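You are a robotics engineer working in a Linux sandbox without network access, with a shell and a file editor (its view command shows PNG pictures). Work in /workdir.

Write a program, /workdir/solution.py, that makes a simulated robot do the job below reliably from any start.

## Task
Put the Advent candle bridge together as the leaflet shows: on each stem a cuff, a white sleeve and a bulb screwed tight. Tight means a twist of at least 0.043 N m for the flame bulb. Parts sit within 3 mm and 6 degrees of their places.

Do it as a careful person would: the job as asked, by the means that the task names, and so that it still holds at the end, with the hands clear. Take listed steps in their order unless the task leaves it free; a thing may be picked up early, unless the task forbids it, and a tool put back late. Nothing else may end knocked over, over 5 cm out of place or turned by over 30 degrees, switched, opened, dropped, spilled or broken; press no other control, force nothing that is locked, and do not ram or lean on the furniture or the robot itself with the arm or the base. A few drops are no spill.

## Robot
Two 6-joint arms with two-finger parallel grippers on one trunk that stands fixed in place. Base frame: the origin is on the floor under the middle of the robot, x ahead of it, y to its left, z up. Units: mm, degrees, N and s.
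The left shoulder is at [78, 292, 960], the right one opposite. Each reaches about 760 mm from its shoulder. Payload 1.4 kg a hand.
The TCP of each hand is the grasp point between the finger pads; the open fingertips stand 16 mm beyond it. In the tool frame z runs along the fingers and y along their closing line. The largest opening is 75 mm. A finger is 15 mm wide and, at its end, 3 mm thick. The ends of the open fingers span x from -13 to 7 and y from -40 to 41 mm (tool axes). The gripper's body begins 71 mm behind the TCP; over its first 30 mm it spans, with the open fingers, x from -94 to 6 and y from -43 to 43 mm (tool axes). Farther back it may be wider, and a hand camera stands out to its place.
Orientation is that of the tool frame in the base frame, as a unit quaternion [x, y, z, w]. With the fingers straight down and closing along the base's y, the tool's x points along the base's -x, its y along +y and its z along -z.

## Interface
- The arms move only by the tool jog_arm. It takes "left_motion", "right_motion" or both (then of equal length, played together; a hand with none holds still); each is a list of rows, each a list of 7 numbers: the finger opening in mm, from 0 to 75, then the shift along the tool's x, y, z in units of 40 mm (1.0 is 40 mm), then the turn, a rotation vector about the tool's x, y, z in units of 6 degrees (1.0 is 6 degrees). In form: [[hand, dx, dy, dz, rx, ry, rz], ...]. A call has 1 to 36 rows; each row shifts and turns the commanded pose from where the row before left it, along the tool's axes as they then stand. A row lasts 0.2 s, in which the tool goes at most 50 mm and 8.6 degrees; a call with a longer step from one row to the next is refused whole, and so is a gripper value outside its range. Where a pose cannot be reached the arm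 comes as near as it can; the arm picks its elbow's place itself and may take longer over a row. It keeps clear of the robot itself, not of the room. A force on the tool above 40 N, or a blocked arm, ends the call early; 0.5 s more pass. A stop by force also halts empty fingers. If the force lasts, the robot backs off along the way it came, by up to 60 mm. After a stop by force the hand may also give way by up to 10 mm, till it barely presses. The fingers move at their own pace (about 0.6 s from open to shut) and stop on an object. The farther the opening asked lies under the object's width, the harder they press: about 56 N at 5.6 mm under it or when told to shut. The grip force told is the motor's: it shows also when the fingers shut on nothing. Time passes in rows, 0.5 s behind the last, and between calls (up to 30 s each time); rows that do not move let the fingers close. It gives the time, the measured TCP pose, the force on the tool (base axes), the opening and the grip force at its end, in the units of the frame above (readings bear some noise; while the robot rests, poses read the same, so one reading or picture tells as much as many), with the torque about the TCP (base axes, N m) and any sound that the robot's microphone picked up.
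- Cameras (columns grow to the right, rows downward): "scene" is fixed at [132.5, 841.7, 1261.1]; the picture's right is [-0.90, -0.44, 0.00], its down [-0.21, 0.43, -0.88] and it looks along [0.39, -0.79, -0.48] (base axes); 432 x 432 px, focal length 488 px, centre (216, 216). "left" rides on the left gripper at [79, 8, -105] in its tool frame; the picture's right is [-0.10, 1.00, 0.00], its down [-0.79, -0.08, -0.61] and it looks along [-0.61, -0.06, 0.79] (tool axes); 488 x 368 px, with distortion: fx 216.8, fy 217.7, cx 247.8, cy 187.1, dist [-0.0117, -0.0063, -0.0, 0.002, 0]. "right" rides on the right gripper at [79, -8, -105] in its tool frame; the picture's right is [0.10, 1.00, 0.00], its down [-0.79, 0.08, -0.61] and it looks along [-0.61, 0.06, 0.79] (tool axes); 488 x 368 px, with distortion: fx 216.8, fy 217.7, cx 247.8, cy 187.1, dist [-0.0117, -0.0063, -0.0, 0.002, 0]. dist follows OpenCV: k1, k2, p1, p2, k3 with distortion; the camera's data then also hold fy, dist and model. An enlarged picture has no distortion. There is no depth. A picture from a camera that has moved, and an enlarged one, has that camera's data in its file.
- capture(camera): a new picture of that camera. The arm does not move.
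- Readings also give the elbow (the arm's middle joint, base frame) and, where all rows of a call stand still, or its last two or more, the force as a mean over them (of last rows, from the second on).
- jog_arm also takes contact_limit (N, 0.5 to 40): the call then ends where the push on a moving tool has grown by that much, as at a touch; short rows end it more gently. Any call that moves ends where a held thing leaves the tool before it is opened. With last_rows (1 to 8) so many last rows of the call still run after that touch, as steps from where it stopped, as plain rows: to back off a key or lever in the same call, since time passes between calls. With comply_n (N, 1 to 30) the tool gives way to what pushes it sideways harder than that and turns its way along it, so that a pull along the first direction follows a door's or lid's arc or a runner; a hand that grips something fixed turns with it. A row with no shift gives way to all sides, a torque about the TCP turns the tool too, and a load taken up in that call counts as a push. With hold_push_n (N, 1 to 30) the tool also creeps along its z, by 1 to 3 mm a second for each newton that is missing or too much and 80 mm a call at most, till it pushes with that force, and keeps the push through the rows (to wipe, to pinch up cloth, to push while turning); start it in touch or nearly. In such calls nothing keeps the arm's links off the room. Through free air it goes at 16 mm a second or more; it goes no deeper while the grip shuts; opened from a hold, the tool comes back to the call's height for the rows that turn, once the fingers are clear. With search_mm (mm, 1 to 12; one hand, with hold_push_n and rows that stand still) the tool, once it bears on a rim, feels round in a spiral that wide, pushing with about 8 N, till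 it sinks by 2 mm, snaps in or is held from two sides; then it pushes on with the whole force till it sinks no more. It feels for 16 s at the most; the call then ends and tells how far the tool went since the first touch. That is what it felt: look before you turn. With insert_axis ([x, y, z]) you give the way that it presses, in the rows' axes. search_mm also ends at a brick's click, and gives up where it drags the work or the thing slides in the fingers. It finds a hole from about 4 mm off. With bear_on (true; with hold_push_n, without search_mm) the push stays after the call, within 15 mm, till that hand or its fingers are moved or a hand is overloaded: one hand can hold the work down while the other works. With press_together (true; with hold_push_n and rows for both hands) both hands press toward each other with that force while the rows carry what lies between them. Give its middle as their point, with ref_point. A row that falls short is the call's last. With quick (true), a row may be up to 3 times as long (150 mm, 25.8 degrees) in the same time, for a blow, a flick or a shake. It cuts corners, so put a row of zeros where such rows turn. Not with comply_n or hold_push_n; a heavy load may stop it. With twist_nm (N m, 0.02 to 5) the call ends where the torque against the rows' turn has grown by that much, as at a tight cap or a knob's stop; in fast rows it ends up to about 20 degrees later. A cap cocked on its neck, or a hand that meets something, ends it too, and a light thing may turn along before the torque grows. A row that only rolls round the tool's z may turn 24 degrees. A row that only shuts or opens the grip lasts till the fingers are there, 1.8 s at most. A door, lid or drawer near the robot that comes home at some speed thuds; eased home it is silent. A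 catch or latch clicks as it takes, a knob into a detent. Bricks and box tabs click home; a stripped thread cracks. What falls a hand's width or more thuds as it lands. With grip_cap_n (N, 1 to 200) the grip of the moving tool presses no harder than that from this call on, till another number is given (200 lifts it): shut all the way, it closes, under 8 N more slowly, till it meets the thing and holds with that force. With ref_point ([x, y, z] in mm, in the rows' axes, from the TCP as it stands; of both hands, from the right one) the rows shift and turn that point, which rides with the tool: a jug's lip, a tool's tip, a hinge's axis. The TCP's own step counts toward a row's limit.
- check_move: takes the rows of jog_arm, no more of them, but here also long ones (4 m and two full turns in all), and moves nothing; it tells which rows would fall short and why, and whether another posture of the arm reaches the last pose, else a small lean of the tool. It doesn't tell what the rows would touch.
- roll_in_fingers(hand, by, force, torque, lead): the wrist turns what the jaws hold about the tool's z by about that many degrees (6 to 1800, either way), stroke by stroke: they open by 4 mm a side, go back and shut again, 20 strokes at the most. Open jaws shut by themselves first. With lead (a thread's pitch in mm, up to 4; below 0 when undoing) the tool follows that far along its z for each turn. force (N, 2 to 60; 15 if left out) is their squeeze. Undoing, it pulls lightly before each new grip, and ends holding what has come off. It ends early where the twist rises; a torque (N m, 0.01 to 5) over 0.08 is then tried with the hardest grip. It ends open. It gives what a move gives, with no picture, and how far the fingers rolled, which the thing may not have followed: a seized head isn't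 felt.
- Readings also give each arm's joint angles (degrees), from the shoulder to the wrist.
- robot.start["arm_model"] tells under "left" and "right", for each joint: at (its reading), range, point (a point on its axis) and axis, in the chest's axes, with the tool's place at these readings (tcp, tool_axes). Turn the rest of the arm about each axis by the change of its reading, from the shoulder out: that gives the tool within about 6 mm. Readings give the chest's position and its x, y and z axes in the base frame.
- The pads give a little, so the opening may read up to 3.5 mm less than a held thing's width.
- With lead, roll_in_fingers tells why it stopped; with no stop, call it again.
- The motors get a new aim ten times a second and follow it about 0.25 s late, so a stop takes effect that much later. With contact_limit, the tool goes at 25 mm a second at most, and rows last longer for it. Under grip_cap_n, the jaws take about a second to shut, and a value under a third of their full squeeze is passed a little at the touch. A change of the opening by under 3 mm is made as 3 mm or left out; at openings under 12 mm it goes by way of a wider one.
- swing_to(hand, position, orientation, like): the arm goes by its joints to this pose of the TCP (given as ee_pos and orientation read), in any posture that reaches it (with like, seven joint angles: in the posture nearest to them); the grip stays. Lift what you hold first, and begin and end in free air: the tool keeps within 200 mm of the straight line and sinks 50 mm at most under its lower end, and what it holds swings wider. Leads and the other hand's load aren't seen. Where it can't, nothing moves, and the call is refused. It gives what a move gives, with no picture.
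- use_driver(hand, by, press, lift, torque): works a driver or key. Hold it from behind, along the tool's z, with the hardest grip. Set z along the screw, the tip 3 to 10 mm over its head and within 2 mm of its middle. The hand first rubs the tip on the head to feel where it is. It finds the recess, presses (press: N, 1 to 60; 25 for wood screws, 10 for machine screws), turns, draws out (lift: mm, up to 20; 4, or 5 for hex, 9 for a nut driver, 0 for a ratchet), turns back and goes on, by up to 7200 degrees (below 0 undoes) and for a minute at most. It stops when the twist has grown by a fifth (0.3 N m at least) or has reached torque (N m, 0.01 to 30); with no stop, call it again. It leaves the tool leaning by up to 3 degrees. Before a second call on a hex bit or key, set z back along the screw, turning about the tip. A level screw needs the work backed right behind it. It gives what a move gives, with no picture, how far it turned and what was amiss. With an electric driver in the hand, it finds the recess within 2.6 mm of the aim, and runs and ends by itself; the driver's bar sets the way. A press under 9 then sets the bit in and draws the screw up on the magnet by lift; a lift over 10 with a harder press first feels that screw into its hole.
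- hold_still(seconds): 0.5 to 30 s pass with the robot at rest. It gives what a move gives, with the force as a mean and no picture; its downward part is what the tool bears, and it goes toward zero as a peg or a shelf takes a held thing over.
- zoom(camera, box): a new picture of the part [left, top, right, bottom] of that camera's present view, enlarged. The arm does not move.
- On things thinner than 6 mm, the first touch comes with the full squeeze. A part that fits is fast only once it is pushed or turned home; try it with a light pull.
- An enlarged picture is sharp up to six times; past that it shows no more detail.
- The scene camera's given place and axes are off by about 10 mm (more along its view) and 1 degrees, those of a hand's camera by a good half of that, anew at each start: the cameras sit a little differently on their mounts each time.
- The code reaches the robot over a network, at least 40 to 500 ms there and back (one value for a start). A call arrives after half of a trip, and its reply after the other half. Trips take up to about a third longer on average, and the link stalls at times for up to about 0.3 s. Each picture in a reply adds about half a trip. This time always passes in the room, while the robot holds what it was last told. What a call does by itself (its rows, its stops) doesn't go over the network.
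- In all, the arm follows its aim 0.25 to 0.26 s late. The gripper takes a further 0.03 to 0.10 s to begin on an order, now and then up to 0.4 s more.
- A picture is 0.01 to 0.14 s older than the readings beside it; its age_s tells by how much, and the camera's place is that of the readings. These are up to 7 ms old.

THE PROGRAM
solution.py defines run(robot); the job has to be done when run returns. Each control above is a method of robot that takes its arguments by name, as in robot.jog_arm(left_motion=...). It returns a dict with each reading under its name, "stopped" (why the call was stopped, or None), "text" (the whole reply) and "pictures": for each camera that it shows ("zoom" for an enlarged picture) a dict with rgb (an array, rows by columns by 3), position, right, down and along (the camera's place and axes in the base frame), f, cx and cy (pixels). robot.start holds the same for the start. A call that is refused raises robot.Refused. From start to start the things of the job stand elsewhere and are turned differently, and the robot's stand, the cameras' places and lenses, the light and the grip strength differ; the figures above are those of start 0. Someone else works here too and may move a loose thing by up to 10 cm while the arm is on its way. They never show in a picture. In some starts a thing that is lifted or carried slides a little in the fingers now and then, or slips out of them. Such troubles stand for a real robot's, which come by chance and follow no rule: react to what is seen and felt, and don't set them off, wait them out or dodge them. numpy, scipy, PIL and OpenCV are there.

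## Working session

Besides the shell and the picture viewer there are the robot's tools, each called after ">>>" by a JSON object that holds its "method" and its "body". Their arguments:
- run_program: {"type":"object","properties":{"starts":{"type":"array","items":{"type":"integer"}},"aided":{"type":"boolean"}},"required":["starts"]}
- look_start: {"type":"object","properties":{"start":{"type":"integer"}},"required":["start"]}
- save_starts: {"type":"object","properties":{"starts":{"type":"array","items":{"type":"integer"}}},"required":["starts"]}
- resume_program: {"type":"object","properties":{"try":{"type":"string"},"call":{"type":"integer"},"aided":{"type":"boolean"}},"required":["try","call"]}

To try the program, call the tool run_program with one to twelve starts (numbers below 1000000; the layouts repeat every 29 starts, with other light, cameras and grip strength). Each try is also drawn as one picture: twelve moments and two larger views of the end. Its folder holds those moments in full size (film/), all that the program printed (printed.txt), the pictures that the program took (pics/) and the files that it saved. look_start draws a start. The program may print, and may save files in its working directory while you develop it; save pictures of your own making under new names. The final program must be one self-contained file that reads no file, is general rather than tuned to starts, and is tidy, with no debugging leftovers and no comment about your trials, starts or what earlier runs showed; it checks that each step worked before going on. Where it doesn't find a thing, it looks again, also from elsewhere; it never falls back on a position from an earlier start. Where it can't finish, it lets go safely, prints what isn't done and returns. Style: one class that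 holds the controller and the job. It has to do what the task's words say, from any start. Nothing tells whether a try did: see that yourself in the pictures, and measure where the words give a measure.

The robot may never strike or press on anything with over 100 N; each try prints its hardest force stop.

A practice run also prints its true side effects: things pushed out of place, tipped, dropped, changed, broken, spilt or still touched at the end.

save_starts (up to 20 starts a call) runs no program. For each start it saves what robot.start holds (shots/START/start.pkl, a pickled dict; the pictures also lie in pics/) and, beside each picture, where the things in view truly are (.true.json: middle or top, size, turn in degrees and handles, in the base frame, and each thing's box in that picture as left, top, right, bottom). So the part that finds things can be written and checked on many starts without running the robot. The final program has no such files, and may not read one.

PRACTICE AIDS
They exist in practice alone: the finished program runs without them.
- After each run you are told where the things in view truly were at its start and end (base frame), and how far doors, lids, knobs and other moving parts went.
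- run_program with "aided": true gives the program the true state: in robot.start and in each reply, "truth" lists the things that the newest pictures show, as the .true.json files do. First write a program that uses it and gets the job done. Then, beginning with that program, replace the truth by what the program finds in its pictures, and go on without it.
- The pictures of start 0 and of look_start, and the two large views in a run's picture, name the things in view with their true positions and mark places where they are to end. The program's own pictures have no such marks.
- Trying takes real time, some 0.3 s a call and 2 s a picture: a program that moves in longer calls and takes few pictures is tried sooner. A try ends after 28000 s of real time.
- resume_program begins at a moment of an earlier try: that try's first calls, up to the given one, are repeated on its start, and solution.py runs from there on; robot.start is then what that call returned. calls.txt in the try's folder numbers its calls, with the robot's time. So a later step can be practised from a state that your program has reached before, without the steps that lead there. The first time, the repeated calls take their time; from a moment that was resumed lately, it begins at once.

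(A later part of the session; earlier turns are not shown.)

>>> {"method": "run_program", "body": {"starts": [65,82,86,87,89,97,90,92,93,96,100,101], "aided": true}}

```text
start 65: the program ran to its end; ended at 2287 s after 994 calls; force stops 0; side effects: none; picture: runs/028_start65/film.png
truly, at the start (base frame, mm): stepped candle base middle [481.0, -255.0, 817.0], turned 23.0 degrees; candle cuff middle [398.0, 118.0, 755.0], turned 97.0 degrees; candle sleeve middle [294.0, 47.0, 751.0], turned -89.0 degrees; candle cuff middle [510.0, 227.0, 752.0], turned 8.0 degrees; candle sleeve middle [348.0, 116.0, 783.0], turned -62.0 degrees; candle cuff middle [388.0, -8.0, 752.0], turned -112.0 degrees; candle sleeve middle [598.0, 128.0, 783.0], turned 87.0 degrees; candle cuff middle [539.0, -604.0, 755.0], turned -39.0 degrees; candle sleeve middle [473.0, -410.0, 783.0], turned -178.0 degrees; candle cuff middle [318.0, -486.0, 752.0], turned 83.0 degrees; candle sleeve middle [555.0, -402.0, 783.0], turned -9.0 degrees; flame bulb middle [575.0, 208.0, 756.0], turned -59.0 degrees; flame bulb middle [636.0, 87.0, 747.0], turned 34.0 degrees; flame bulb middle [330.0, 173.0, 755.0], turned 155.0 degrees; flame bulb middle [304.0, -424.0, 748.0], turned 166.0 degrees; flame bulb middle [530.0, -491.0, 755.0], turned 40.0 degrees
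truly, at the end (base frame, mm): stepped candle base middle [438.0, -195.0, 817.0], turned 74.0 degrees; candle cuff middle [439.0, -195.0, 817.0], turned 83.0 degrees; candle sleeve middle [456.0, -136.0, 839.0], turned 49.0 degrees; candle cuff middle [455.0, -136.0, 797.0], turned -116.0 degrees; candle sleeve middle [421.0, -254.0, 839.0], turned -142.0 degrees; candle cuff middle [403.0, -314.0, 777.0], turned 108.0 degrees; candle sleeve middle [438.0, -195.0, 859.0], turned 45.0 degrees; candle cuff middle [421.0, -255.0, 797.0], turned 12.0 degrees; candle sleeve middle [404.0, -314.0, 819.0], turned 103.0 degrees; candle cuff middle [472.0, -77.0, 777.0], turned -132.0 degrees; candle sleeve middle [473.0, -76.0, 819.0], turned 0.0 degrees; flame bulb middle [455.0, -136.0, 892.0], turned 109.0 degrees; flame bulb middle [438.0, -195.0, 912.0], turned 51.0 degrees; flame bulb middle [404.0, -314.0, 872.0], turned 159.0 degrees; flame bulb middle [473.0, -76.0, 872.0], turned -67.0 degrees; flame bulb middle [421.0, -255.0, 892.0], turned 171.0 degrees
204 no gold cuff is in sight and within reach
425 the sleeve does not go onto its stem
ALL SEATED
calls 994 mishaps 2 wall 3482 cpu 156

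start 82: the program ran to its end; ended at 1870 s after 855 calls; force stops 0; side effects: none; picture: runs/028_start82/film.png
truly, at the start (base frame, mm): stepped candle base middle [410.0, 104.0, 817.0], turned 151.0 degrees; candle cuff middle [273.0, 467.0, 753.0], turned -94.0 degrees; candle sleeve middle [382.0, 402.0, 783.0], turned -130.0 degrees; candle cuff middle [320.0, 364.0, 755.0], turned -89.0 degrees; candle sleeve middle [550.0, 434.0, 783.0], turned -12.0 degrees; candle cuff middle [295.0, 295.0, 755.0], turned 34.0 degrees; candle sleeve middle [571.0, 302.0, 775.0], turned 26.0 degrees; candle cuff middle [352.0, -163.0, 755.0], turned -146.0 degrees; candle sleeve middle [502.0, -314.0, 783.0], turned 8.0 degrees; candle cuff middle [281.0, -296.0, 755.0], turned 21.0 degrees; candle sleeve middle [357.0, -418.0, 751.0], turned -4.0 degrees; flame bulb middle [467.0, 446.0, 755.0], turned 77.0 degrees; flame bulb middle [513.0, 497.0, 749.0], turned 166.0 degrees; flame bulb middle [418.0, 245.0, 748.0], turned -83.0 degrees; flame bulb middle [337.0, -272.0, 755.0], turned 119.0 degrees; flame bulb middle [315.0, -221.0, 755.0], turned -125.0 degrees
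truly, at the end (base frame, mm): stepped candle base middle [396.0, 1.0, 817.0], turned 119.0 degrees; candle cuff middle [336.0, 109.0, 777.0], turned 3.0 degrees; candle sleeve middle [336.0, 109.0, 819.0], turned 122.0 degrees; candle cuff middle [426.0, -53.0, 797.0], turned 130.0 degrees; candle sleeve middle [426.0, -53.0, 839.0], turned -84.0 degrees; candle cuff middle [396.0, 1.0, 817.0], turned -20.0 degrees; candle sleeve middle [366.0, 55.0, 839.0], turned -29.0 degrees; candle cuff middle [366.0, 55.0, 797.0], turned -163.0 degrees; candle sleeve middle [456.0, -108.0, 819.0], turned 13.0 degrees; candle cuff middle [456.0, -108.0, 777.0], turned -54.0 degrees; candle sleeve middle [396.0, 1.0, 859.0], turned 79.0 degrees; flame bulb middle [365.0, 55.0, 892.0], turned -88.0 degrees; flame bulb middle [456.0, -108.0, 872.0], turned 177.0 degrees; flame bulb middle [426.0, -53.0, 892.0], turned -29.0 degrees; flame bulb middle [396.0, 1.0, 912.0], turned -103.0 degrees; flame bulb middle [335.0, 109.0, 872.0], turned -58.0 degrees
ALL SEATED
calls 855 mishaps 0 wall 2980 cpu 147

start 86: the program ran to its end; ended at 1872 s after 867 calls; force stops 0; side effects: none; picture: runs/028_start86/film.png
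truly, at the start (base frame, mm): stepped candle base middle [530.0, 10.0, 817.0], turned 9.0 degrees; candle cuff middle [667.0, 366.0, 752.0], turned -112.0 degrees; candle sleeve middle [580.0, 391.0, 783.0], turned 10.0 degrees; candle cuff middle [369.0, 359.0, 752.0], turned 125.0 degrees; candle sleeve middle [546.0, 206.0, 751.0], turned 0.0 degrees; candle cuff middle [412.0, 430.0, 755.0], turned 18.0 degrees; candle sleeve middle [582.0, 456.0, 783.0], turned 137.0 degrees; candle cuff middle [396.0, -278.0, 755.0], turned -17.0 degrees; candle sleeve middle [639.0, -333.0, 783.0], turned 61.0 degrees; candle cuff middle [547.0, -229.0, 755.0], turned -121.0 degrees; candle sleeve middle [547.0, -295.0, 783.0], turned 33.0 degrees; flame bulb middle [439.0, 369.0, 755.0], turned -128.0 degrees; flame bulb middle [551.0, 320.0, 755.0], turned -4.0 degrees; flame bulb middle [359.0, 261.0, 748.0], turned -157.0 degrees; flame bulb middle [606.0, -343.0, 755.0], turned 30.0 degrees; flame bulb middle [489.0, -366.0, 755.0], turned -137.0 degrees
truly, at the end (base frame, mm): stepped candle base middle [437.0, 28.0, 817.0], turned -72.0 degrees; candle cuff middle [399.0, 146.0, 777.0], turned -88.0 degrees; candle sleeve middle [400.0, 146.0, 819.0], turned -36.0 degrees; candle cuff middle [418.0, 87.0, 797.0], turned -157.0 degrees; candle sleeve middle [437.0, 28.0, 859.0], turned -134.0 degrees; candle cuff middle [437.0, 28.0, 817.0], turned -5.0 degrees; candle sleeve middle [419.0, 87.0, 839.0], turned 48.0 degrees; candle cuff middle [456.0, -31.0, 797.0], turned -15.0 degrees; candle sleeve middle [455.0, -31.0, 839.0], turned 88.0 degrees; candle cuff middle [475.0, -90.0, 777.0], turned -176.0 degrees; candle sleeve middle [474.0, -90.0, 819.0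], turned 38.0 degrees; flame bulb middle [400.0, 146.0, 872.0], turned 168.0 degrees; flame bulb middle [474.0, -90.0, 872.0], turned -125.0 degrees; flame bulb middle [437.0, 28.0, 912.0], turned 151.0 degrees; flame bulb middle [456.0, -31.0, 892.0], turned -130.0 degrees; flame bulb middle [418.0, 87.0, 892.0], turned -143.0 degrees
ALL SEATED
calls 867 mishaps 0 wall 2942 cpu 151

start 87: the program ran to its end; ended at 1831 s after 930 calls; force stops 0; side effects: none; picture: runs/028_start87/film.png
truly, at the start (base frame, mm): stepped candle base middle [470.0, 3.0, 817.0], turned 171.0 degrees; candle cuff middle [430.0, 439.0, 755.0], turned 78.0 degrees; candle sleeve middle [623.0, 431.0, 775.0], turned 33.0 degrees; candle cuff middle [560.0, 360.0, 755.0], turned 99.0 degrees; candle sleeve middle [407.0, 284.0, 783.0], turned -78.0 degrees; candle cuff middle [329.0, 262.0, 754.0], turned 114.0 degrees; candle sleeve middle [452.0, 322.0, 783.0], turned -46.0 degrees; candle cuff middle [543.0, -184.0, 755.0], turned -106.0 degrees; candle sleeve middle [329.0, -376.0, 775.0], turned -4.0 degrees; candle cuff middle [553.0, -379.0, 753.0], turned 7.0 degrees; candle sleeve middle [622.0, -249.0, 783.0], turned 76.0 degrees; flame bulb middle [509.0, 479.0, 748.0], turned 80.0 degrees; flame bulb middle [579.0, 240.0, 747.0], turned 93.0 degrees; flame bulb middle [306.0, 312.0, 748.0], turned -129.0 degrees; flame bulb middle [601.0, -145.0, 747.0], turned 126.0 degrees; flame bulb middle [415.0, -272.0, 755.0], turned 8.0 degrees
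truly, at the end (base frame, mm): stepped candle base middle [416.0, 26.0, 817.0], turned 100.0 degrees; candle cuff middle [417.0, 26.0, 817.0], turned 169.0 degrees; candle sleeve middle [427.0, -35.0, 839.0], turned -43.0 degrees; candle cuff middle [427.0, -35.0, 797.0], turned 43.0 degrees; candle sleeve middle [394.0, 148.0, 819.0], turned -140.0 degrees; candle cuff middle [438.0, -96.0, 777.0], turned 159.0 degrees; candle sleeve middle [406.0, 87.0, 839.0], turned -50.0 degrees; candle cuff middle [406.0, 87.0, 797.0], turned -39.0 degrees; candle sleeve middle [438.0, -97.0, 819.0], turned 98.0 degrees; candle cuff middle [395.0, 148.0, 777.0], turned 115.0 degrees; candle sleeve middle [416.0, 26.0, 859.0], turned 129.0 degrees; flame bulb middle [416.0, 26.0, 912.0], turned 146.0 degrees; flame bulb middle [427.0, -35.0, 892.0], turned -117.0 degrees; flame bulb middle [438.0, -96.0, 872.0], turned -79.0 degrees; flame bulb middle [405.0, 87.0, 892.0], turned -160.0 degrees; flame bulb middle [394.0, 148.0, 872.0], turned -101.0 degrees
695 a board is not where it was
820 the bulb has to be brought up another way
ALL SEATED
calls 930 mishaps 2 wall 2850 cpu 137

start 89: the program ran to its end; ended at 2025 s after 998 calls; force stops 0; side effects: none; picture: runs/028_start89/film.png
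truly, at the start (base frame, mm): stepped candle base middle [488.0, 85.0, 817.0], turned 63.0 degrees; candle cuff middle [394.0, 364.0, 755.0], turned 74.0 degrees; candle sleeve middle [537.0, 388.0, 783.0], turned 173.0 degrees; candle cuff middle [318.0, 403.0, 752.0], turned -26.0 degrees; candle sleeve middle [623.0, 504.0, 775.0], turned -113.0 degrees; candle cuff middle [512.0, 523.0, 753.0], turned -46.0 degrees; candle sleeve middle [504.0, 439.0, 783.0], turned 27.0 degrees; candle cuff middle [560.0, -178.0, 755.0], turned 28.0 degrees; candle sleeve middle [397.0, -225.0, 783.0], turned -84.0 degrees; candle cuff middle [562.0, -331.0, 753.0], turned 176.0 degrees; candle sleeve middle [518.0, -299.0, 783.0], turned 161.0 degrees; flame bulb middle [389.0, 456.0, 755.0], turned -22.0 degrees; flame bulb middle [580.0, 438.0, 755.0], turned 151.0 degrees; flame bulb middle [571.0, 286.0, 748.0], turned -133.0 degrees; flame bulb middle [406.0, -185.0, 755.0], turned -1.0 degrees; flame bulb middle [356.0, -331.0, 749.0], turned -36.0 degrees
truly, at the end (base frame, mm): stepped candle base middle [490.0, 81.0, 817.0], turned 62.0 degrees; candle cuff middle [547.0, 190.0, 777.0], turned 165.0 degrees; candle sleeve middle [547.0, 191.0, 819.0], turned 129.0 degrees; candle cuff middle [461.0, 26.0, 797.0], turned -164.0 degrees; candle sleeve middle [519.0, 135.0, 839.0], turned -173.0 degrees; candle cuff middle [433.0, -29.0, 777.0], turned -148.0 degrees; candle sleeve middle [461.0, 26.0, 839.0], turned -52.0 degrees; candle cuff middle [519.0, 136.0, 797.0], turned 103.0 degrees; candle sleeve middle [433.0, -29.0, 819.0], turned -83.0 degrees; candle cuff middle [490.0, 80.0, 817.0], turned 159.0 degrees; candle sleeve middle [490.0, 81.0,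 859.0], turned -100.0 degrees; flame bulb middle [548.0, 191.0, 872.0], turned 179.0 degrees; flame bulb middle [519.0, 136.0, 892.0], turned -170.0 degrees; flame bulb middle [490.0, 81.0, 912.0], turned 97.0 degrees; flame bulb middle [461.0, 26.0, 892.0], turned -130.0 degrees; flame bulb middle [432.0, -29.0, 872.0], turned -146.0 degrees
518 the bulb does not go onto its stem
ALL SEATED
calls 998 mishaps 1 wall 3145 cpu 147

start 97: the program ran to its end; ended at 1891 s after 926 calls; force stops 0; side effects: none; picture: runs/028_start97/film.png
truly, at the start (base frame, mm): stepped candle base middle [525.0, -8.0, 817.0], turned 173.0 degrees; candle cuff middle [538.0, 470.0, 752.0], turned 120.0 degrees; candle sleeve middle [411.0, 444.0, 783.0], turned -138.0 degrees; candle cuff middle [608.0, 262.0, 755.0], turned 71.0 degrees; candle sleeve middle [568.0, 355.0, 783.0], turned 152.0 degrees; candle cuff middle [380.0, 277.0, 754.0], turned 119.0 degrees; candle sleeve middle [335.0, 406.0, 751.0], turned 82.0 degrees; candle cuff middle [383.0, -179.0, 755.0], turned 129.0 degrees; candle sleeve middle [512.0, -279.0, 783.0], turned -168.0 degrees; candle cuff middle [500.0, -189.0, 755.0], turned 41.0 degrees; candle sleeve middle [621.0, -204.0, 783.0], turned -32.0 degrees; flame bulb middle [547.0, 294.0, 755.0], turned -156.0 degrees; flame bulb middle [422.0, 386.0, 755.0], turned -117.0 degrees; flame bulb middle [601.0, 421.0, 755.0], turned -50.0 degrees; flame bulb middle [464.0, -309.0, 755.0], turned 38.0 degrees; flame bulb middle [567.0, -344.0, 755.0], turned -24.0 degrees
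truly, at the end (base frame, mm): stepped candle base middle [426.0, 51.0, 817.0], turned -108.0 degrees; candle cuff middle [388.0, -68.0, 777.0], turned 21.0 degrees; candle sleeve middle [464.0, 169.0, 819.0], turned 178.0 degrees; candle cuff middle [445.0, 109.0, 797.0], turned 72.0 degrees; candle sleeve middle [407.0, -8.0, 839.0], turned 126.0 degrees; candle cuff middle [463.0, 168.0, 777.0], turned 136.0 degrees; candle sleeve middle [426.0, 50.0, 859.0], turned 22.0 degrees; candle cuff middle [407.0, -8.0, 797.0], turned -140.0 degrees; candle sleeve middle [389.0, -67.0, 819.0], turned -134.0 degrees; candle cuff middle [426.0, 50.0, 817.0], turned 24.0 degrees; candle sleeve middle [445.0, 110.0, 839.0], turned 21.0 degrees; flame bulb middle [464.0, 169.0, 872.0], turned 162.0 degrees; flame bulb middle [389.0, -68.0, 872.0], turned -137.0 degrees; flame bulb middle [426.0, 51.0, 912.0], turned -119.0 degrees; flame bulb middle [445.0, 110.0, 892.0], turned -146.0 degrees; flame bulb middle [408.0, -8.0, 892.0], turned -137.0 degrees
ALL SEATED
calls 926 mishaps 0 wall 2985 cpu 151

start 90: the program ran to its end; ended at 2034 s after 937 calls; force stops 0; side effects: none; picture: runs/028_start90/film.png
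truly, at the start (base frame, mm): stepped candle base middle [483.0, 25.0, 817.0], turned 176.0 degrees; candle cuff middle [490.0, 421.0, 751.0], turned -55.0 degrees; candle sleeve middle [513.0, 300.0, 783.0], turned 12.0 degrees; candle cuff middle [408.0, 379.0, 755.0], turned 22.0 degrees; candle sleeve middle [492.0, 210.0, 783.0], turned 25.0 degrees; candle cuff middle [408.0, 197.0, 754.0], turned -36.0 degrees; candle sleeve middle [556.0, 382.0, 783.0], turned -162.0 degrees; candle cuff middle [330.0, -336.0, 755.0], turned 169.0 degrees; candle sleeve middle [589.0, -337.0, 783.0], turned 92.0 degrees; candle cuff middle [399.0, -410.0, 755.0], turned 87.0 degrees; candle sleeve middle [519.0, -327.0, 783.0], turned 141.0 degrees; flame bulb middle [608.0, 195.0, 755.0], turned -165.0 degrees; flame bulb middle [330.0, 398.0, 748.0], turned 124.0 degrees; flame bulb middle [393.0, 315.0, 755.0], turned 13.0 degrees; flame bulb middle [328.0, -163.0, 747.0], turned -58.0 degrees; flame bulb middle [575.0, -195.0, 747.0], turned -92.0 degrees
truly, at the end (base frame, mm): stepped candle base middle [423.0, -10.0, 817.0], turned 126.0 degrees; candle cuff middle [351.0, 90.0, 777.0], turned 124.0 degrees; candle sleeve middle [387.0, 39.0, 839.0], turned -1.0 degrees; candle cuff middle [387.0, 40.0, 797.0], turned 13.0 degrees; candle sleeve middle [351.0, 90.0, 819.0], turned 31.0 degrees; candle cuff middle [424.0, -10.0, 817.0], turned -1.0 degrees; candle sleeve middle [424.0, -10.0, 859.0], turned 153.0 degrees; candle cuff middle [459.0, -60.0, 797.0], turned -132.0 degrees; candle sleeve middle [460.0, -61.0, 839.0], turned 157.0 degrees; candle cuff middle [496.0, -110.0, 777.0], turned 75.0 degrees; candle sleeve middle [496.0, -111.0, 819.0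], turned 155.0 degrees; flame bulb middle [387.0, 40.0, 892.0], turned 152.0 degrees; flame bulb middle [460.0, -61.0, 892.0], turned 175.0 degrees; flame bulb middle [351.0, 90.0, 872.0], turned 167.0 degrees; flame bulb middle [496.0, -111.0, 872.0], turned 12.0 degrees; flame bulb middle [423.0, -10.0, 912.0], turned -136.0 degrees
ALL SEATED
calls 937 mishaps 0 wall 3066 cpu 138

start 92: the program ran to its end; ended at 1917 s after 972 calls; force stops 0; side effects: none; picture: runs/028_start92/film.png
truly, at the start (base frame, mm): stepped candle base middle [472.0, 13.0, 817.0], turned 168.0 degrees; candle cuff middle [383.0, 469.0, 755.0], turned -80.0 degrees; candle sleeve middle [522.0, 361.0, 783.0], turned 54.0 degrees; candle cuff middle [384.0, 264.0, 755.0], turned -84.0 degrees; candle sleeve middle [565.0, 335.0, 783.0], turned 46.0 degrees; candle cuff middle [594.0, 279.0, 755.0], turned -109.0 degrees; candle sleeve middle [316.0, 270.0, 775.0], turned 142.0 degrees; candle cuff middle [385.0, -198.0, 755.0], turned -159.0 degrees; candle sleeve middle [545.0, -194.0, 783.0], turned 13.0 degrees; candle cuff middle [509.0, -321.0, 755.0], turned 103.0 degrees; candle sleeve middle [582.0, -344.0, 783.0], turned 154.0 degrees; flame bulb middle [357.0, 408.0, 755.0], turned -120.0 degrees; flame bulb middle [563.0, 498.0, 748.0], turned 37.0 degrees; flame bulb middle [641.0, 363.0, 748.0], turned -6.0 degrees; flame bulb middle [439.0, -153.0, 750.0], turned 46.0 degrees; flame bulb middle [373.0, -280.0, 755.0], turned -39.0 degrees
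truly, at the end (base frame, mm): stepped candle base middle [414.0, 58.0, 817.0], turned -121.0 degrees; candle cuff middle [477.0, 164.0, 777.0], turned -106.0 degrees; candle sleeve middle [478.0, 164.0, 819.0], turned 42.0 degrees; candle cuff middle [383.0, 5.0, 797.0], turned -175.0 degrees; candle sleeve middle [414.0, 57.0, 859.0], turned 57.0 degrees; candle cuff middle [414.0, 58.0, 817.0], turned -108.0 degrees; candle sleeve middle [351.0, -49.0, 819.0], turned 29.0 degrees; candle cuff middle [446.0, 111.0, 797.0], turned 152.0 degrees; candle sleeve middle [383.0, 4.0, 839.0], turned 9.0 degrees; candle cuff middle [351.0, -49.0, 777.0], turned 156.0 degrees; candle sleeve middle [446.0, 111.0, 839.0], turned -168.0 degrees; flame bulb middle [382.0, 4.0, 892.0], turned -141.0 degrees; flame bulb middle [446.0, 111.0, 892.0], turned -168.0 degrees; flame bulb middle [414.0, 58.0, 912.0], turned 78.0 degrees; flame bulb middle [351.0, -49.0, 872.0], turned -111.0 degrees; flame bulb middle [478.0, 164.0, 872.0], turned -128.0 degrees
ALL SEATED
calls 972 mishaps 0 wall 3044 cpu 139

start 93: the program ran to its end; ended at 1152 s after 623 calls; force stops 0; side effects: none; picture: runs/028_start93/film.png
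truly, at the start (base frame, mm): stepped candle base middle [482.0, 47.0, 817.0], turned -84.0 degrees; candle cuff middle [463.0, 478.0, 751.0], turned 82.0 degrees; candle sleeve middle [572.0, 364.0, 775.0], turned 11.0 degrees; candle cuff middle [325.0, 360.0, 755.0], turned -90.0 degrees; candle sleeve middle [454.0, 328.0, 783.0], turned 89.0 degrees; candle cuff middle [380.0, 242.0, 752.0], turned 89.0 degrees; candle sleeve middle [619.0, 406.0, 751.0], turned 87.0 degrees; candle cuff middle [441.0, -279.0, 755.0], turned -88.0 degrees; candle sleeve middle [442.0, -408.0, 751.0], turned 178.0 degrees; candle cuff middle [359.0, -377.0, 751.0], turned 80.0 degrees; candle sleeve middle [526.0, -272.0, 783.0], turned 22.0 degrees; flame bulb middle [453.0, 417.0, 755.0], turned 100.0 degrees; flame bulb middle [435.0, 220.0, 748.0], turned -91.0 degrees; flame bulb middle [354.0, 442.0, 755.0], turned -82.0 degrees; flame bulb middle [327.0, -256.0, 755.0], turned -1.0 degrees; flame bulb middle [617.0, -195.0, 747.0], turned -5.0 degrees
truly, at the end (base frame, mm): stepped candle base middle [485.0, 48.0, 817.0], turned -82.0 degrees; candle sleeve middle [477.0, 109.0, 839.0], turned -34.0 degrees; candle sleeve middle [469.0, 171.0, 819.0], turned 80.0 degrees; candle cuff middle [484.0, 48.0, 817.0], turned 149.0 degrees; candle sleeve middle [485.0, 48.0, 859.0], turned 17.0 degrees; candle cuff middle [493.0, -13.0, 797.0], turned 2.0 degrees; candle sleeve middle [493.0, -13.0, 839.0], turned -110.0 degrees; candle cuff middle [500.0, -75.0, 777.0], turned -141.0 degrees; candle sleeve middle [501.0, -75.0, 819.0], turned 25.0 degrees; flame bulb middle [453.0, 417.0, 755.0], turned 100.0 degrees; flame bulb middle [435.0, 220.0, 748.0], turned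 -91.0 degrees; flame bulb middle [501.0, -75.0, 872.0], turned -159.0 degrees; flame bulb middle [468.0, 171.0, 872.0], turned -71.0 degrees; flame bulb middle [617.0, -195.0, 747.0], turned -5.0 degrees; second candle board middle [398.0, -258.0, 752.0], turned -88.0 degrees; leaflet middle [757.0, 19.0, 873.0], turned -78.0 degrees
295 stopped in row 4 (right hand): the held thing left the tool; the commanded pose is now the measured one
587 a pose is out of reach
588 a pose is out of reach
589 a pose is out of reach
590 a pose is out of reach
596 Not done: the bulb on stem 2
606 Not done: the bulb on stem 4
616 Not done: the bulb on stem 3
AMISS [('green', 0), ('green', 1), ('bulb', 1), ('bulb', 2), ('bulb', 3)]
calls 623 mishaps 38 wall 1802 cpu 113

start 96: the program ran to its end; ended at 1892 s after 893 calls; force stops 0; side effects: none; picture: runs/028_start96/film.png
truly, at the start (base frame, mm): stepped candle base middle [485.0, -15.0, 817.0], turned -71.0 degrees; candle cuff middle [323.0, 341.0, 753.0], turned 148.0 degrees; candle sleeve middle [431.0, 288.0, 783.0], turned -112.0 degrees; candle cuff middle [457.0, 403.0, 751.0], turned 124.0 degrees; candle sleeve middle [601.0, 418.0, 775.0], turned 113.0 degrees; candle cuff middle [359.0, 260.0, 755.0], turned -180.0 degrees; candle sleeve middle [622.0, 213.0, 783.0], turned -27.0 degrees; candle cuff middle [545.0, -327.0, 755.0], turned -149.0 degrees; candle sleeve middle [536.0, -259.0, 783.0], turned -91.0 degrees; candle cuff middle [561.0, -429.0, 747.0], turned 169.0 degrees; candle sleeve middle [435.0, -405.0, 783.0], turned 23.0 degrees; flame bulb middle [623.0, 341.0, 751.0], turned 50.0 degrees; flame bulb middle [510.0, 215.0, 755.0], turned -151.0 degrees; flame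 bulb middle [630.0, 315.0, 751.0], turned 75.0 degrees; flame bulb middle [353.0, -315.0, 755.0], turned -133.0 degrees; flame bulb middle [379.0, -370.0, 755.0], turned -33.0 degrees
truly, at the end (base frame, mm): stepped candle base middle [401.0, -17.0, 817.0], turned -73.0 degrees; candle cuff middle [364.0, 101.0, 777.0], turned -155.0 degrees; candle sleeve middle [365.0, 102.0, 819.0], turned -140.0 degrees; candle cuff middle [382.0, 42.0, 797.0], turned 140.0 degrees; candle sleeve middle [382.0, 42.0, 839.0], turned 36.0 degrees; candle cuff middle [401.0, -17.0, 817.0], turned 128.0 degrees; candle sleeve middle [402.0, -17.0, 859.0], turned -79.0 degrees; candle cuff middle [419.0, -76.0, 797.0], turned -96.0 degrees; candle sleeve middle [420.0, -76.0, 839.0], turned -84.0 degrees; candle cuff middle [438.0, -135.0, 777.0], turned -4.0 degrees; candle sleeve middle [438.0, -135.0, 819.0], turned 54.0 degrees; flame bulb middle [420.0, -76.0, 892.0], turned 34.0 degrees; flame bulb middle [401.0, -17.0, 912.0], turned -118.0 degrees; flame bulb middle [383.0, 42.0, 892.0], turned -57.0 degrees; flame bulb middle [438.0, -135.0, 872.0], turned -155.0 degrees; flame bulb middle [364.0, 101.0, 872.0], turned -99.0 degrees
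ALL SEATED
calls 893 mishaps 0 wall 2844 cpu 115

start 100: the program ran to its end; ended at 1726 s after 827 calls; force stops 0; side effects: none; picture: runs/028_start100/film.png
truly, at the start (base frame, mm): stepped candle base middle [551.0, 21.0, 817.0], turned -89.0 degrees; candle cuff middle [501.0, 359.0, 755.0], turned 101.0 degrees; candle sleeve middle [401.0, 419.0, 783.0], turned -134.0 degrees; candle cuff middle [369.0, 315.0, 755.0], turned 115.0 degrees; candle sleeve middle [357.0, 255.0, 783.0], turned -120.0 degrees; candle cuff middle [446.0, 230.0, 755.0], turned 55.0 degrees; candle sleeve middle [568.0, 277.0, 783.0], turned 64.0 degrees; candle cuff middle [329.0, -223.0, 754.0], turned 16.0 degrees; candle sleeve middle [401.0, -420.0, 783.0], turned 33.0 degrees; candle cuff middle [588.0, -366.0, 755.0], turned -180.0 degrees; candle sleeve middle [497.0, -350.0, 783.0], turned 71.0 degrees; flame bulb middle [491.0, 274.0, 755.0], turned -177.0 degrees; flame bulb middle [606.0, 372.0, 748.0], turned -6.0 degrees; flame bulb middle [325.0, 196.0, 748.0], turned -98.0 degrees; flame bulb middle [385.0, -296.0, 755.0], turned -84.0 degrees; flame bulb middle [530.0, -251.0, 755.0], turned -47.0 degrees
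truly, at the end (base frame, mm): stepped candle base middle [441.0, -20.0, 817.0], turned -89.0 degrees; candle cuff middle [442.0, -20.0, 817.0], turned 50.0 degrees; candle sleeve middle [438.0, 103.0, 819.0], turned -164.0 degrees; candle cuff middle [443.0, -82.0, 797.0], turned -20.0 degrees; candle sleeve middle [440.0, 41.0, 839.0], turned 156.0 degrees; candle cuff middle [438.0, 103.0, 777.0], turned -136.0 degrees; candle sleeve middle [441.0, -21.0, 859.0], turned 71.0 degrees; candle cuff middle [440.0, 41.0, 797.0], turned 159.0 degrees; candle sleeve middle [444.0, -144.0, 819.0], turned 47.0 degrees; candle cuff middle [444.0, -144.0, 777.0], turned -108.0 degrees; candle sleeve middle [443.0, -82.0, 839.0], turned 145.0 degrees; flame bulb middle [444.0, -144.0, 872.0], turned -145.0 degrees; flame bulb middle [442.0, -82.0, 892.0], turned 135.0 degrees; flame bulb middle [441.0, -20.0, 912.0], turned 160.0 degrees; flame bulb middle [438.0, 104.0, 872.0], turned -117.0 degrees; flame bulb middle [439.0, 42.0, 892.0], turned -139.0 degrees
ALL SEATED
calls 827 mishaps 0 wall 2777 cpu 120

start 101: the program ran to its end; ended at 1869 s after 930 calls; force stops 0; side effects: none; picture: runs/028_start101/film.png
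truly, at the start (base frame, mm): stepped candle base middle [468.0, 47.0, 817.0], turned 103.0 degrees; candle cuff middle [520.0, 444.0, 755.0], turned -98.0 degrees; candle sleeve middle [601.0, 423.0, 783.0], turned 26.0 degrees; candle cuff middle [315.0, 385.0, 751.0], turned 180.0 degrees; candle sleeve middle [427.0, 378.0, 783.0], turned -126.0 degrees; candle cuff middle [321.0, 298.0, 751.0], turned -22.0 degrees; candle sleeve middle [427.0, 280.0, 783.0], turned 34.0 degrees; candle cuff middle [599.0, -282.0, 754.0], turned 26.0 degrees; candle sleeve middle [492.0, -322.0, 783.0], turned -147.0 degrees; candle cuff middle [396.0, -272.0, 755.0], turned -115.0 degrees; candle sleeve middle [505.0, -259.0, 783.0], turned -167.0 degrees; flame bulb middle [378.0, 335.0, 755.0], turned -143.0 degrees; flame bulb middle [373.0, 485.0, 747.0], turned 25.0 degrees; flame bulb middle [523.0, 371.0, 755.0], turned 48.0 degrees; flame bulb middle [587.0, -337.0, 755.0], turned -158.0 degrees; flame bulb middle [323.0, -138.0, 748.0], turned 88.0 degrees
truly, at the end (base frame, mm): stepped candle base middle [470.0, 48.0, 817.0], turned 103.0 degrees; candle cuff middle [470.0, 48.0, 817.0], turned -145.0 degrees; candle sleeve middle [470.0, 48.0, 859.0], turned -33.0 degrees; candle cuff middle [483.0, -12.0, 797.0], turned -5.0 degrees; candle sleeve middle [442.0, 169.0, 819.0], turned -167.0 degrees; candle cuff middle [443.0, 169.0, 777.0], turned 59.0 degrees; candle sleeve middle [456.0, 109.0, 839.0], turned 38.0 degrees; candle cuff middle [456.0, 109.0, 797.0], turned 20.0 degrees; candle sleeve middle [496.0, -73.0, 819.0], turned -117.0 degrees; candle cuff middle [497.0, -72.0, 777.0], turned 67.0 degrees; candle sleeve middle [483.0, -12.0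, 839.0], turned -165.0 degrees; flame bulb middle [496.0, -73.0, 872.0], turned -146.0 degrees; flame bulb middle [443.0, 169.0, 872.0], turned 102.0 degrees; flame bulb middle [456.0, 109.0, 892.0], turned -76.0 degrees; flame bulb middle [483.0, -12.0, 892.0], turned -114.0 degrees; flame bulb middle [470.0, 48.0, 912.0], turned 169.0 degrees
244 the fingers missed the gold cuff
ALL SEATED
calls 930 mishaps 1 wall 2900 cpu 129
```

```bash
cd /workdir; awk '$1+0>=555 && $1+0<=592' runs/028_start93/log.txt | cut -c1-220; sed -n '580,592p' runs/028_start93/calls.txt | cut -c1-400; echo; awk '$1+0>=280 && $1+0<=312' runs/028_start93/log.txt | cut -c1-200
```

```text
583     look 1 0.83 409 stray [ 0.  -3.4  0.7] base [479.8  43.1 -83.2]
583   SEEN bulb 4 merit 1.92 h 19.2 true [-1.3 -0.2 17. ] t0
583   TWISTS [0.04, 0.04, 0.0, 0.06, 0.04, 0.06, 0.04, 0.02, 0.23, 0.28] True
583   choose 1 3.1 right bulb [ 610.  -201.5  748.4] slope 94 head -96 az -96 lean -35 open 28 
586     look 1 0.87 187 stray [-3.6 -8.2 -0.8] base [479.2  43.4 -83.2]
587   choose 1 4.8 right bulb [ 609.9 -201.   748.4] slope 93 head -96 az -96 lean -35 open 28 
587 !! Mishap: a pose is out of reach
587 RECOVER
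588 !! Mishap: a pose is out of reach
588 RECOVER
589 !! Mishap: a pose is out of reach
589 RECOVER
590 !! Mishap: a pose is out of reach
590 RECOVER
591 !! Mishap: a pose is out of reach
591 RECOVER
592 !! Mishap: a pose is out of reach
592 RECOVER
580 1112.8 s jog_arm
581 1113.8 s jog_arm
582 1114.9 s jog_arm
583 1115.0 s capture
584 1124.1 s jog_arm
585 1124.8 s swing_to
586 1124.9 s capture
587 1125.5 s zoom
588 1126.9 s jog_arm
589 1127.8 s jog_arm
590 1128.8 s jog_arm
591 1129.8 s jog_arm
592 1130.5 s jog_arm

281   INSERT white lean 20 True tool [  0.3   1.3 -39.6]  true [ 0.   0.3 -3. ] t1 Fz 1.6
285     look 1 0.89 533 stray [-0.1  0.1 -0.2] base [476.1  40.7 -84.1]
285   SEEN white 4 merit 1.78 h -36.4 true [  1.    0.3 -36. ] t0
285   choose 1 1.2 right white [ 432.9 -415.2  751.4] slope 89 head 87 az -92 lean -10 open 33 
288     look 1 0.99 90 stray [ 0.3 -0.1  0.2] base [476.1  40.7 -84.1]
289   choose 1 1.3 right white [ 431.9 -414.6  751.1] slope 88 head 87 az -92 lean -10 open 33 
295 !! Mishap: stopped in row 4 (right hand): the held thing left the tool; the commanded pose is now the measured one
295 RECOVER
299     look 1 0.94 205 stray [-0.2 -1.1  0.1] base [476.   40.1 -84.2]
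299   SEEN white 1 merit 0.00 h -36.0 true [ -7.5  61.3 -56. ] t0
299   missing [0, 0, 0, 0] False
299   choose 1 1.2 left white [571.1 357.8 775.1] slope 0 head -144 az 20 lean 29 open 35 
303     look 1 0.86 81 stray [-0.5 -0.1  0.4] base [476.   40.1 -84.2]
304   choose 1 1.4 left white [572.  358.3 775.1] slope 1 head -158 az 20 lean 29 open 35 
310     look 1 0.85 83 stray [-0.9  0.4  0.3] base [476.   40.1 -84.2]
311     held 0.41 [ 9.3 -0.1 16.7] lean 28.7 side 0.3 taken [ 8.  -1.6 18.7] 27.9 o 21.3
311 MOUNT white 1 left az -24.0 lean 28 cost 0.8
```

```bash
cd /workdir && f(){ awk -v a=$2 -v b=$3 '$1+0>=a && $1+0<=b' runs/028_start$1/log.txt | grep -v "${4:-zzzz}" | cut -c1-200; echo; }; f 65 345 440 "look 1"; f 89 430 520 "look 1"; f 87 688 700;  f 87 795 822 "look 1"; f 101 232 250; grep -c thud runs/028_*/log.txt | tr '\n' ' '
```

```text
349     held 0.6 [15.3 -0.2  7. ] lean 86.5 side 0.3 taken [15.5 -0.6  9.4] 80.7 o 21.3
349 MOUNT white 3 left az -12.0 lean 86 cost 0.6
352     look 0 0.0 0 stray [ 0. -0.  0.] base [ 436.3 -195.7   72.5]
353     held 0.62 [15.7 -1.2  7.1] lean 87.9 side -0.0 taken [15.5 -0.6  9.4] 80.7 o 21.3
356     held 0.57 [16.1 -0.1  8. ] lean 87.4 side 0.3 taken [15.5 -0.6  9.4] 80.7 o 21.3
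363   INSERT white lean 87 False tool [ -0.3  -0.3 -34.7]  true [-0.1  0.7  1. ] t178 Fz 3.4
367     held 0.54 [17.1 -0.9  7.1] lean 88.5 side -0.4 taken [15.5 -0.6  9.4] 80.7 o 21.3
371     unsettled [-1.3  0.8 -2.5]
374   INSERT white lean 88 False tool [-1.4 -2.5 -9.3]  true [-1.1 -0.3 27. ] t177 Fz 1.4
378     held 0.6 [15.9 -0.8  6.2] lean 89.0 side -0.1 taken [15.5 -0.6  9.4] 80.7 o 21.3
382     unsettled [1.2 1.7 0.1]
384   INSERT white lean 89 False tool [ 4.2  0.1 -0.6]  true [ 8.9 -2.3 35. ] t175 Fz 2.9
388     unsettled [-1.5  0.7 -3.2]
390     held 0.48 [16.1 -0.3  8.9] lean 82.2 side 0.5 taken [15.5 -0.6  9.4] 80.7 o 21.3
394     unsettled [ 0.2  0.5 -1.3]
396   INSERT white lean 82 False tool [ 1.5 -3.2 -0.7]  true [-0.1 -4.3 35. ] t177 Fz 2.2
400     held 0.61 [14.4 -0.1  9.3] lean 86.6 side 0.2 taken [15.5 -0.6  9.4] 80.7 o 21.3
406   INSERT white lean 86 False tool [ 2.7 -2.5  1.1]  true [-3.1 -2.3 35. ] t177 Fz 3.0
410     held 0.51 [14.8 -0.3  9.9] lean 83.6 side 0.3 taken [15.5 -0.6  9.4] 80.7 o 21.3
417   INSERT white lean 83 False tool [ -1.9  -2.3 -24.4]  true [ 1.9  0.7 11. ] t177 Fz 6.6
420     held 0.53 [15.2 -1.1  9.7] lean 84.5 side -0.1 taken [15.5 -0.6  9.4] 80.7 o 21.3
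425   INSERT white lean 84 False tool [ 0.8 -3.3  0.1]  true [-6.1 -0.3 35. ] t177 Fz 2.3
425 !! Mishap: the sleeve does not go onto its stem
425 RECOVER
426   missing [0, 0, 0, 0] False
426 SET DOWN
431     held 0.6 [15.  -0.6  9.2] lean 85.5 side 0.2 taken [15.5 -0.6  9.4] 80.7 o 21.3
436   at [334.6 347.8 751.7]
436   choose 3 1.0 left white [334.6 347.8 751.7] slope 91 head -79 az -259 lean -10 open 33 
439     look 0 0.0 0 stray [0. 0. 0.] base [ 436.9 -195.8   72.2]
440   choose 3 1.1 left white [334.2 346.9 751.3] slope 90 head -79 az -259 lean -10 open 33 

436   INSERT white lean 48 True tool [ -0.   -0.6 -39.7]  true [ 0.  0. -6.] t1 Fz 1.7
440   SEEN white 2 merit 1.76 h -35.6 true [  0.   0. -36.] t0
440   choose 0 1.2 right bulb [ 348.2 -332.4  749.6] slope 88 head 69 az 69 lean -15 open 28 
444   choose 0 1.3 right bulb [ 349.2 -331.1  750. ] slope 84 head 68 az 68 lean -14 open 28 
451     held 0.59 [-8.   0.1  4.5] lean 70.6 side 0.3 taken [-8.5 -0.1  6. ] 69.2 o 16.0
451 MOUNT bulb 0 right az 6.0 lean 70 cost 0.6
455     held 0.67 [-7.7  0.7  3.7] lean 70.1 side 0.5 taken [-8.5 -0.1  6. ] 69.2 o 15.6
458     held 0.63 [-8.5  0.   5. ] lean 68.6 side 0.6 taken [-8.5 -0.1  6. ] 69.2 o 15.6
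462     unsettled [ 0.2 -1.5 -0.5]
465     held 0.65 [-8.1  0.3  4.3] lean 70.2 side 0.9 taken [-8.5 -0.1  6. ] 69.2 o 15.6
465   INSERT bulb lean 70 False tool [ 2.2  1.  -2.3] miss [-0.1  1.5  1.1] across 1.8 along 0.3 true [ 0.3  0.5 25. ] t3 Fz 3.1
469     held 0.63 [-8.4  0.6  5. ] lean 68.2 side 1.2 taken [-8.5 -0.1  6. ] 69.2 o 15.6
473     held 0.66 [-8.8  0.4  5.8] lean 64.3 side 1.0 taken [-8.5 -0.1  6. ] 69.2 o 15.6
473   INSERT bulb lean 64 False tool [ 2.4  1.9 -1.9] miss [1.1 1.7 1.9] across 2.3 along 1.6 true [-1.7  0.5 26. ] t3 Fz 1.8
477     held 0.59 [-6.2  0.2  4.6] lean 58.1 side 0.4 taken [-8.5 -0.1  6. ] 69.2 o 15.6
483     held 0.79 [-8.6  0.6  4.9] lean 68.1 side 1.4 taken [-8.5 -0.1  6. ] 69.2 o 15.6
483   INSERT bulb lean 68 False tool [ 1.6 -1.5 -5.2] miss [ 1.9 -0.6  0.5] across 1.0 along 1.9 true [ 4.3 -0.5 25. ] t13 Fz 1.8
487     held 0.67 [-8.1  0.6  3.9] lean 70.3 side 1.4 taken [-8.5 -0.1  6. ] 69.2 o 15.6
491     held 0.67 [-11.    0.4   4.5] lean 68.1 side 1.6 taken [-8.5 -0.1  6. ] 69.2 o 16.0
491   INSERT bulb lean 68 False tool [-1.7  0.5 -4.8] miss [-0.5 -1.5  1.3] across 2.0 along -0.4 true [-0.8 -1.5 25. ] t1 Fz 2.6
495     held 0.72 [-11.3   1.6   4.9] lean 67.7 side 6.0 taken [-8.5 -0.1  6. ] 69.2 o 16.0
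499     held 0.59 [-12.2   1.1   6.3] lean 68.7 side 4.8 taken [-8.5 -0.1  6. ] 69.2 o 16.0
499   INSERT bulb lean 68 False tool [ 1.1  0.4 -1.9] miss [-3.8  1.3  2. ] across 3.1 along -3.3 true [-3.8  1.5 26. ] t2 Fz 2.7
504     held 0.57 [-11.4   1.1   5.5] lean 69.0 side 4.8 taken [-8.5 -0.1  6. ] 69.2 o 16.0
508     held 0.58 [-12.5   1.1   6.4] lean 68.6 side 4.5 taken [-8.5 -0.1  6. ] 69.2 o 16.0
508   INSERT bulb lean 68 False tool [ 2.5  0.9 -2.1] miss [7.7 1.4 2.3] across 0.9 along 8.1 true [ 6.2  1.5 26. ] t1 Fz 4.1
512     held 0.56 [-11.1   1.7   5.6] lean 69.0 side 4.5 taken [-8.5 -0.1  6. ] 69.2 o 16.0
518     held 0.69 [-12.    1.2   5. ] lean 67.7 side 3.1 taken [-8.5 -0.1  6. ] 69.2 o 15.6
518   INSERT bulb lean 67 False tool [ 2.2  1.4 -2.5] miss [-5.3  0.6  2. ] across 3.2 along -4.7 true [-4.8  0.5 26. ] t2 Fz 1.8
518 !! Mishap: the bulb does not go onto its stem
518 RECOVER
519   missing [0, 0, 0, 0] False
519 SET DOWN

692   choose 3 3.4 left bulb [575.6 245.  755.5] slope 96 head 123 az -56 lean 40 open 28 
695     look 1 0.93 251 stray [-0.1 -0.7  0.7] base [406.3  22.3 -80.4] MOVED [66]
695 !! Mishap: a board is not where it was
695 RECOVER
700     look 1 0.96 44 stray [-0.1 -0.1 -0.1] base [406.4  22.3 -80.4]
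700   SEEN bulb 3 merit 0.00 h 23.0 true [ 11.2 -60.9  -3. ] t0

797     unsettled [-0.6  0.3  1.9]
799   choose 2 3.8 left bulb [504.6 500.1 748.8] slope 90 head -5 az -5 lean 0 open 28 
803   choose 2 4.0 left bulb [493.4 493.4 748.5] slope 90 head 10 az 10 lean 0 open 28 
810     unsettled [1.  1.5 2.3]
814     held 0.54 [-8.6  0.2  5.7] lean 91.1 side 2.6 taken [-5.4 -1.3  9.1] 91.0 o 15.8
814 MOUNT bulb 2 left az 18.0 lean 91 cost 1.8
820     held 0.61 [-6.2 -0.   7.6] lean 92.1 side 2.2 taken [-5.4 -1.3  9.1] 91.0 o 15.8
820 !! Mishap: the bulb has to be brought up another way
820 RECOVER
821   missing [0, 0, 0, 0] False
821 SET DOWN

234     look 1 0.85 473 stray [-0.4 -0.3  0. ] base [460.9  50.  -76.8]
234   SEEN gold 1 merit 2.16 h -76.9 true [ -0.1  -0.4 -78. ] t0
234   choose 3 2.1 left gold [308.1 390.2 751.5] slope 16 head -172 az 9 lean 0 open 53 
239     look 1 0.85 222 stray [ 0.2 -0.5 -0.2] base [461.2  50.8 -76.9]
240   choose 3 2.2 left gold [307.8 389.9 751.7] slope 16 head -176 az 9 lean 0 open 53 
244 !! Mishap: the fingers missed the gold cuff
244 RECOVER
246   missing [0, 0, 0, 0] False
246   choose 3 2.1 left gold [307.8 389.9 751.7] slope 16 head -176 az 0 lean 0 open 53 
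249     look 1 0.87 269 stray [-0.2 -1.  -0. ] base [460.8  51.3 -76.9]
250   choose 3 3.0 left gold [285.3 309.8 747.7] slope 1 head -60 az -69 lean -19 open 53 

runs/028_start100/log.txt:0 runs/028_start101/log.txt:0 runs/028_start65/log.txt:0 runs/028_start82/log.txt:0 runs/028_start86/log.txt:0 runs/028_start87/log.txt:0 runs/028_start89/log.txt:0 runs/028_start90/log.txt:0 runs/028_start92/log.txt:0 runs/028_start93/log.txt:0 runs/028_start96/log.txt:0 runs/028_start97/log.txt:0 
```

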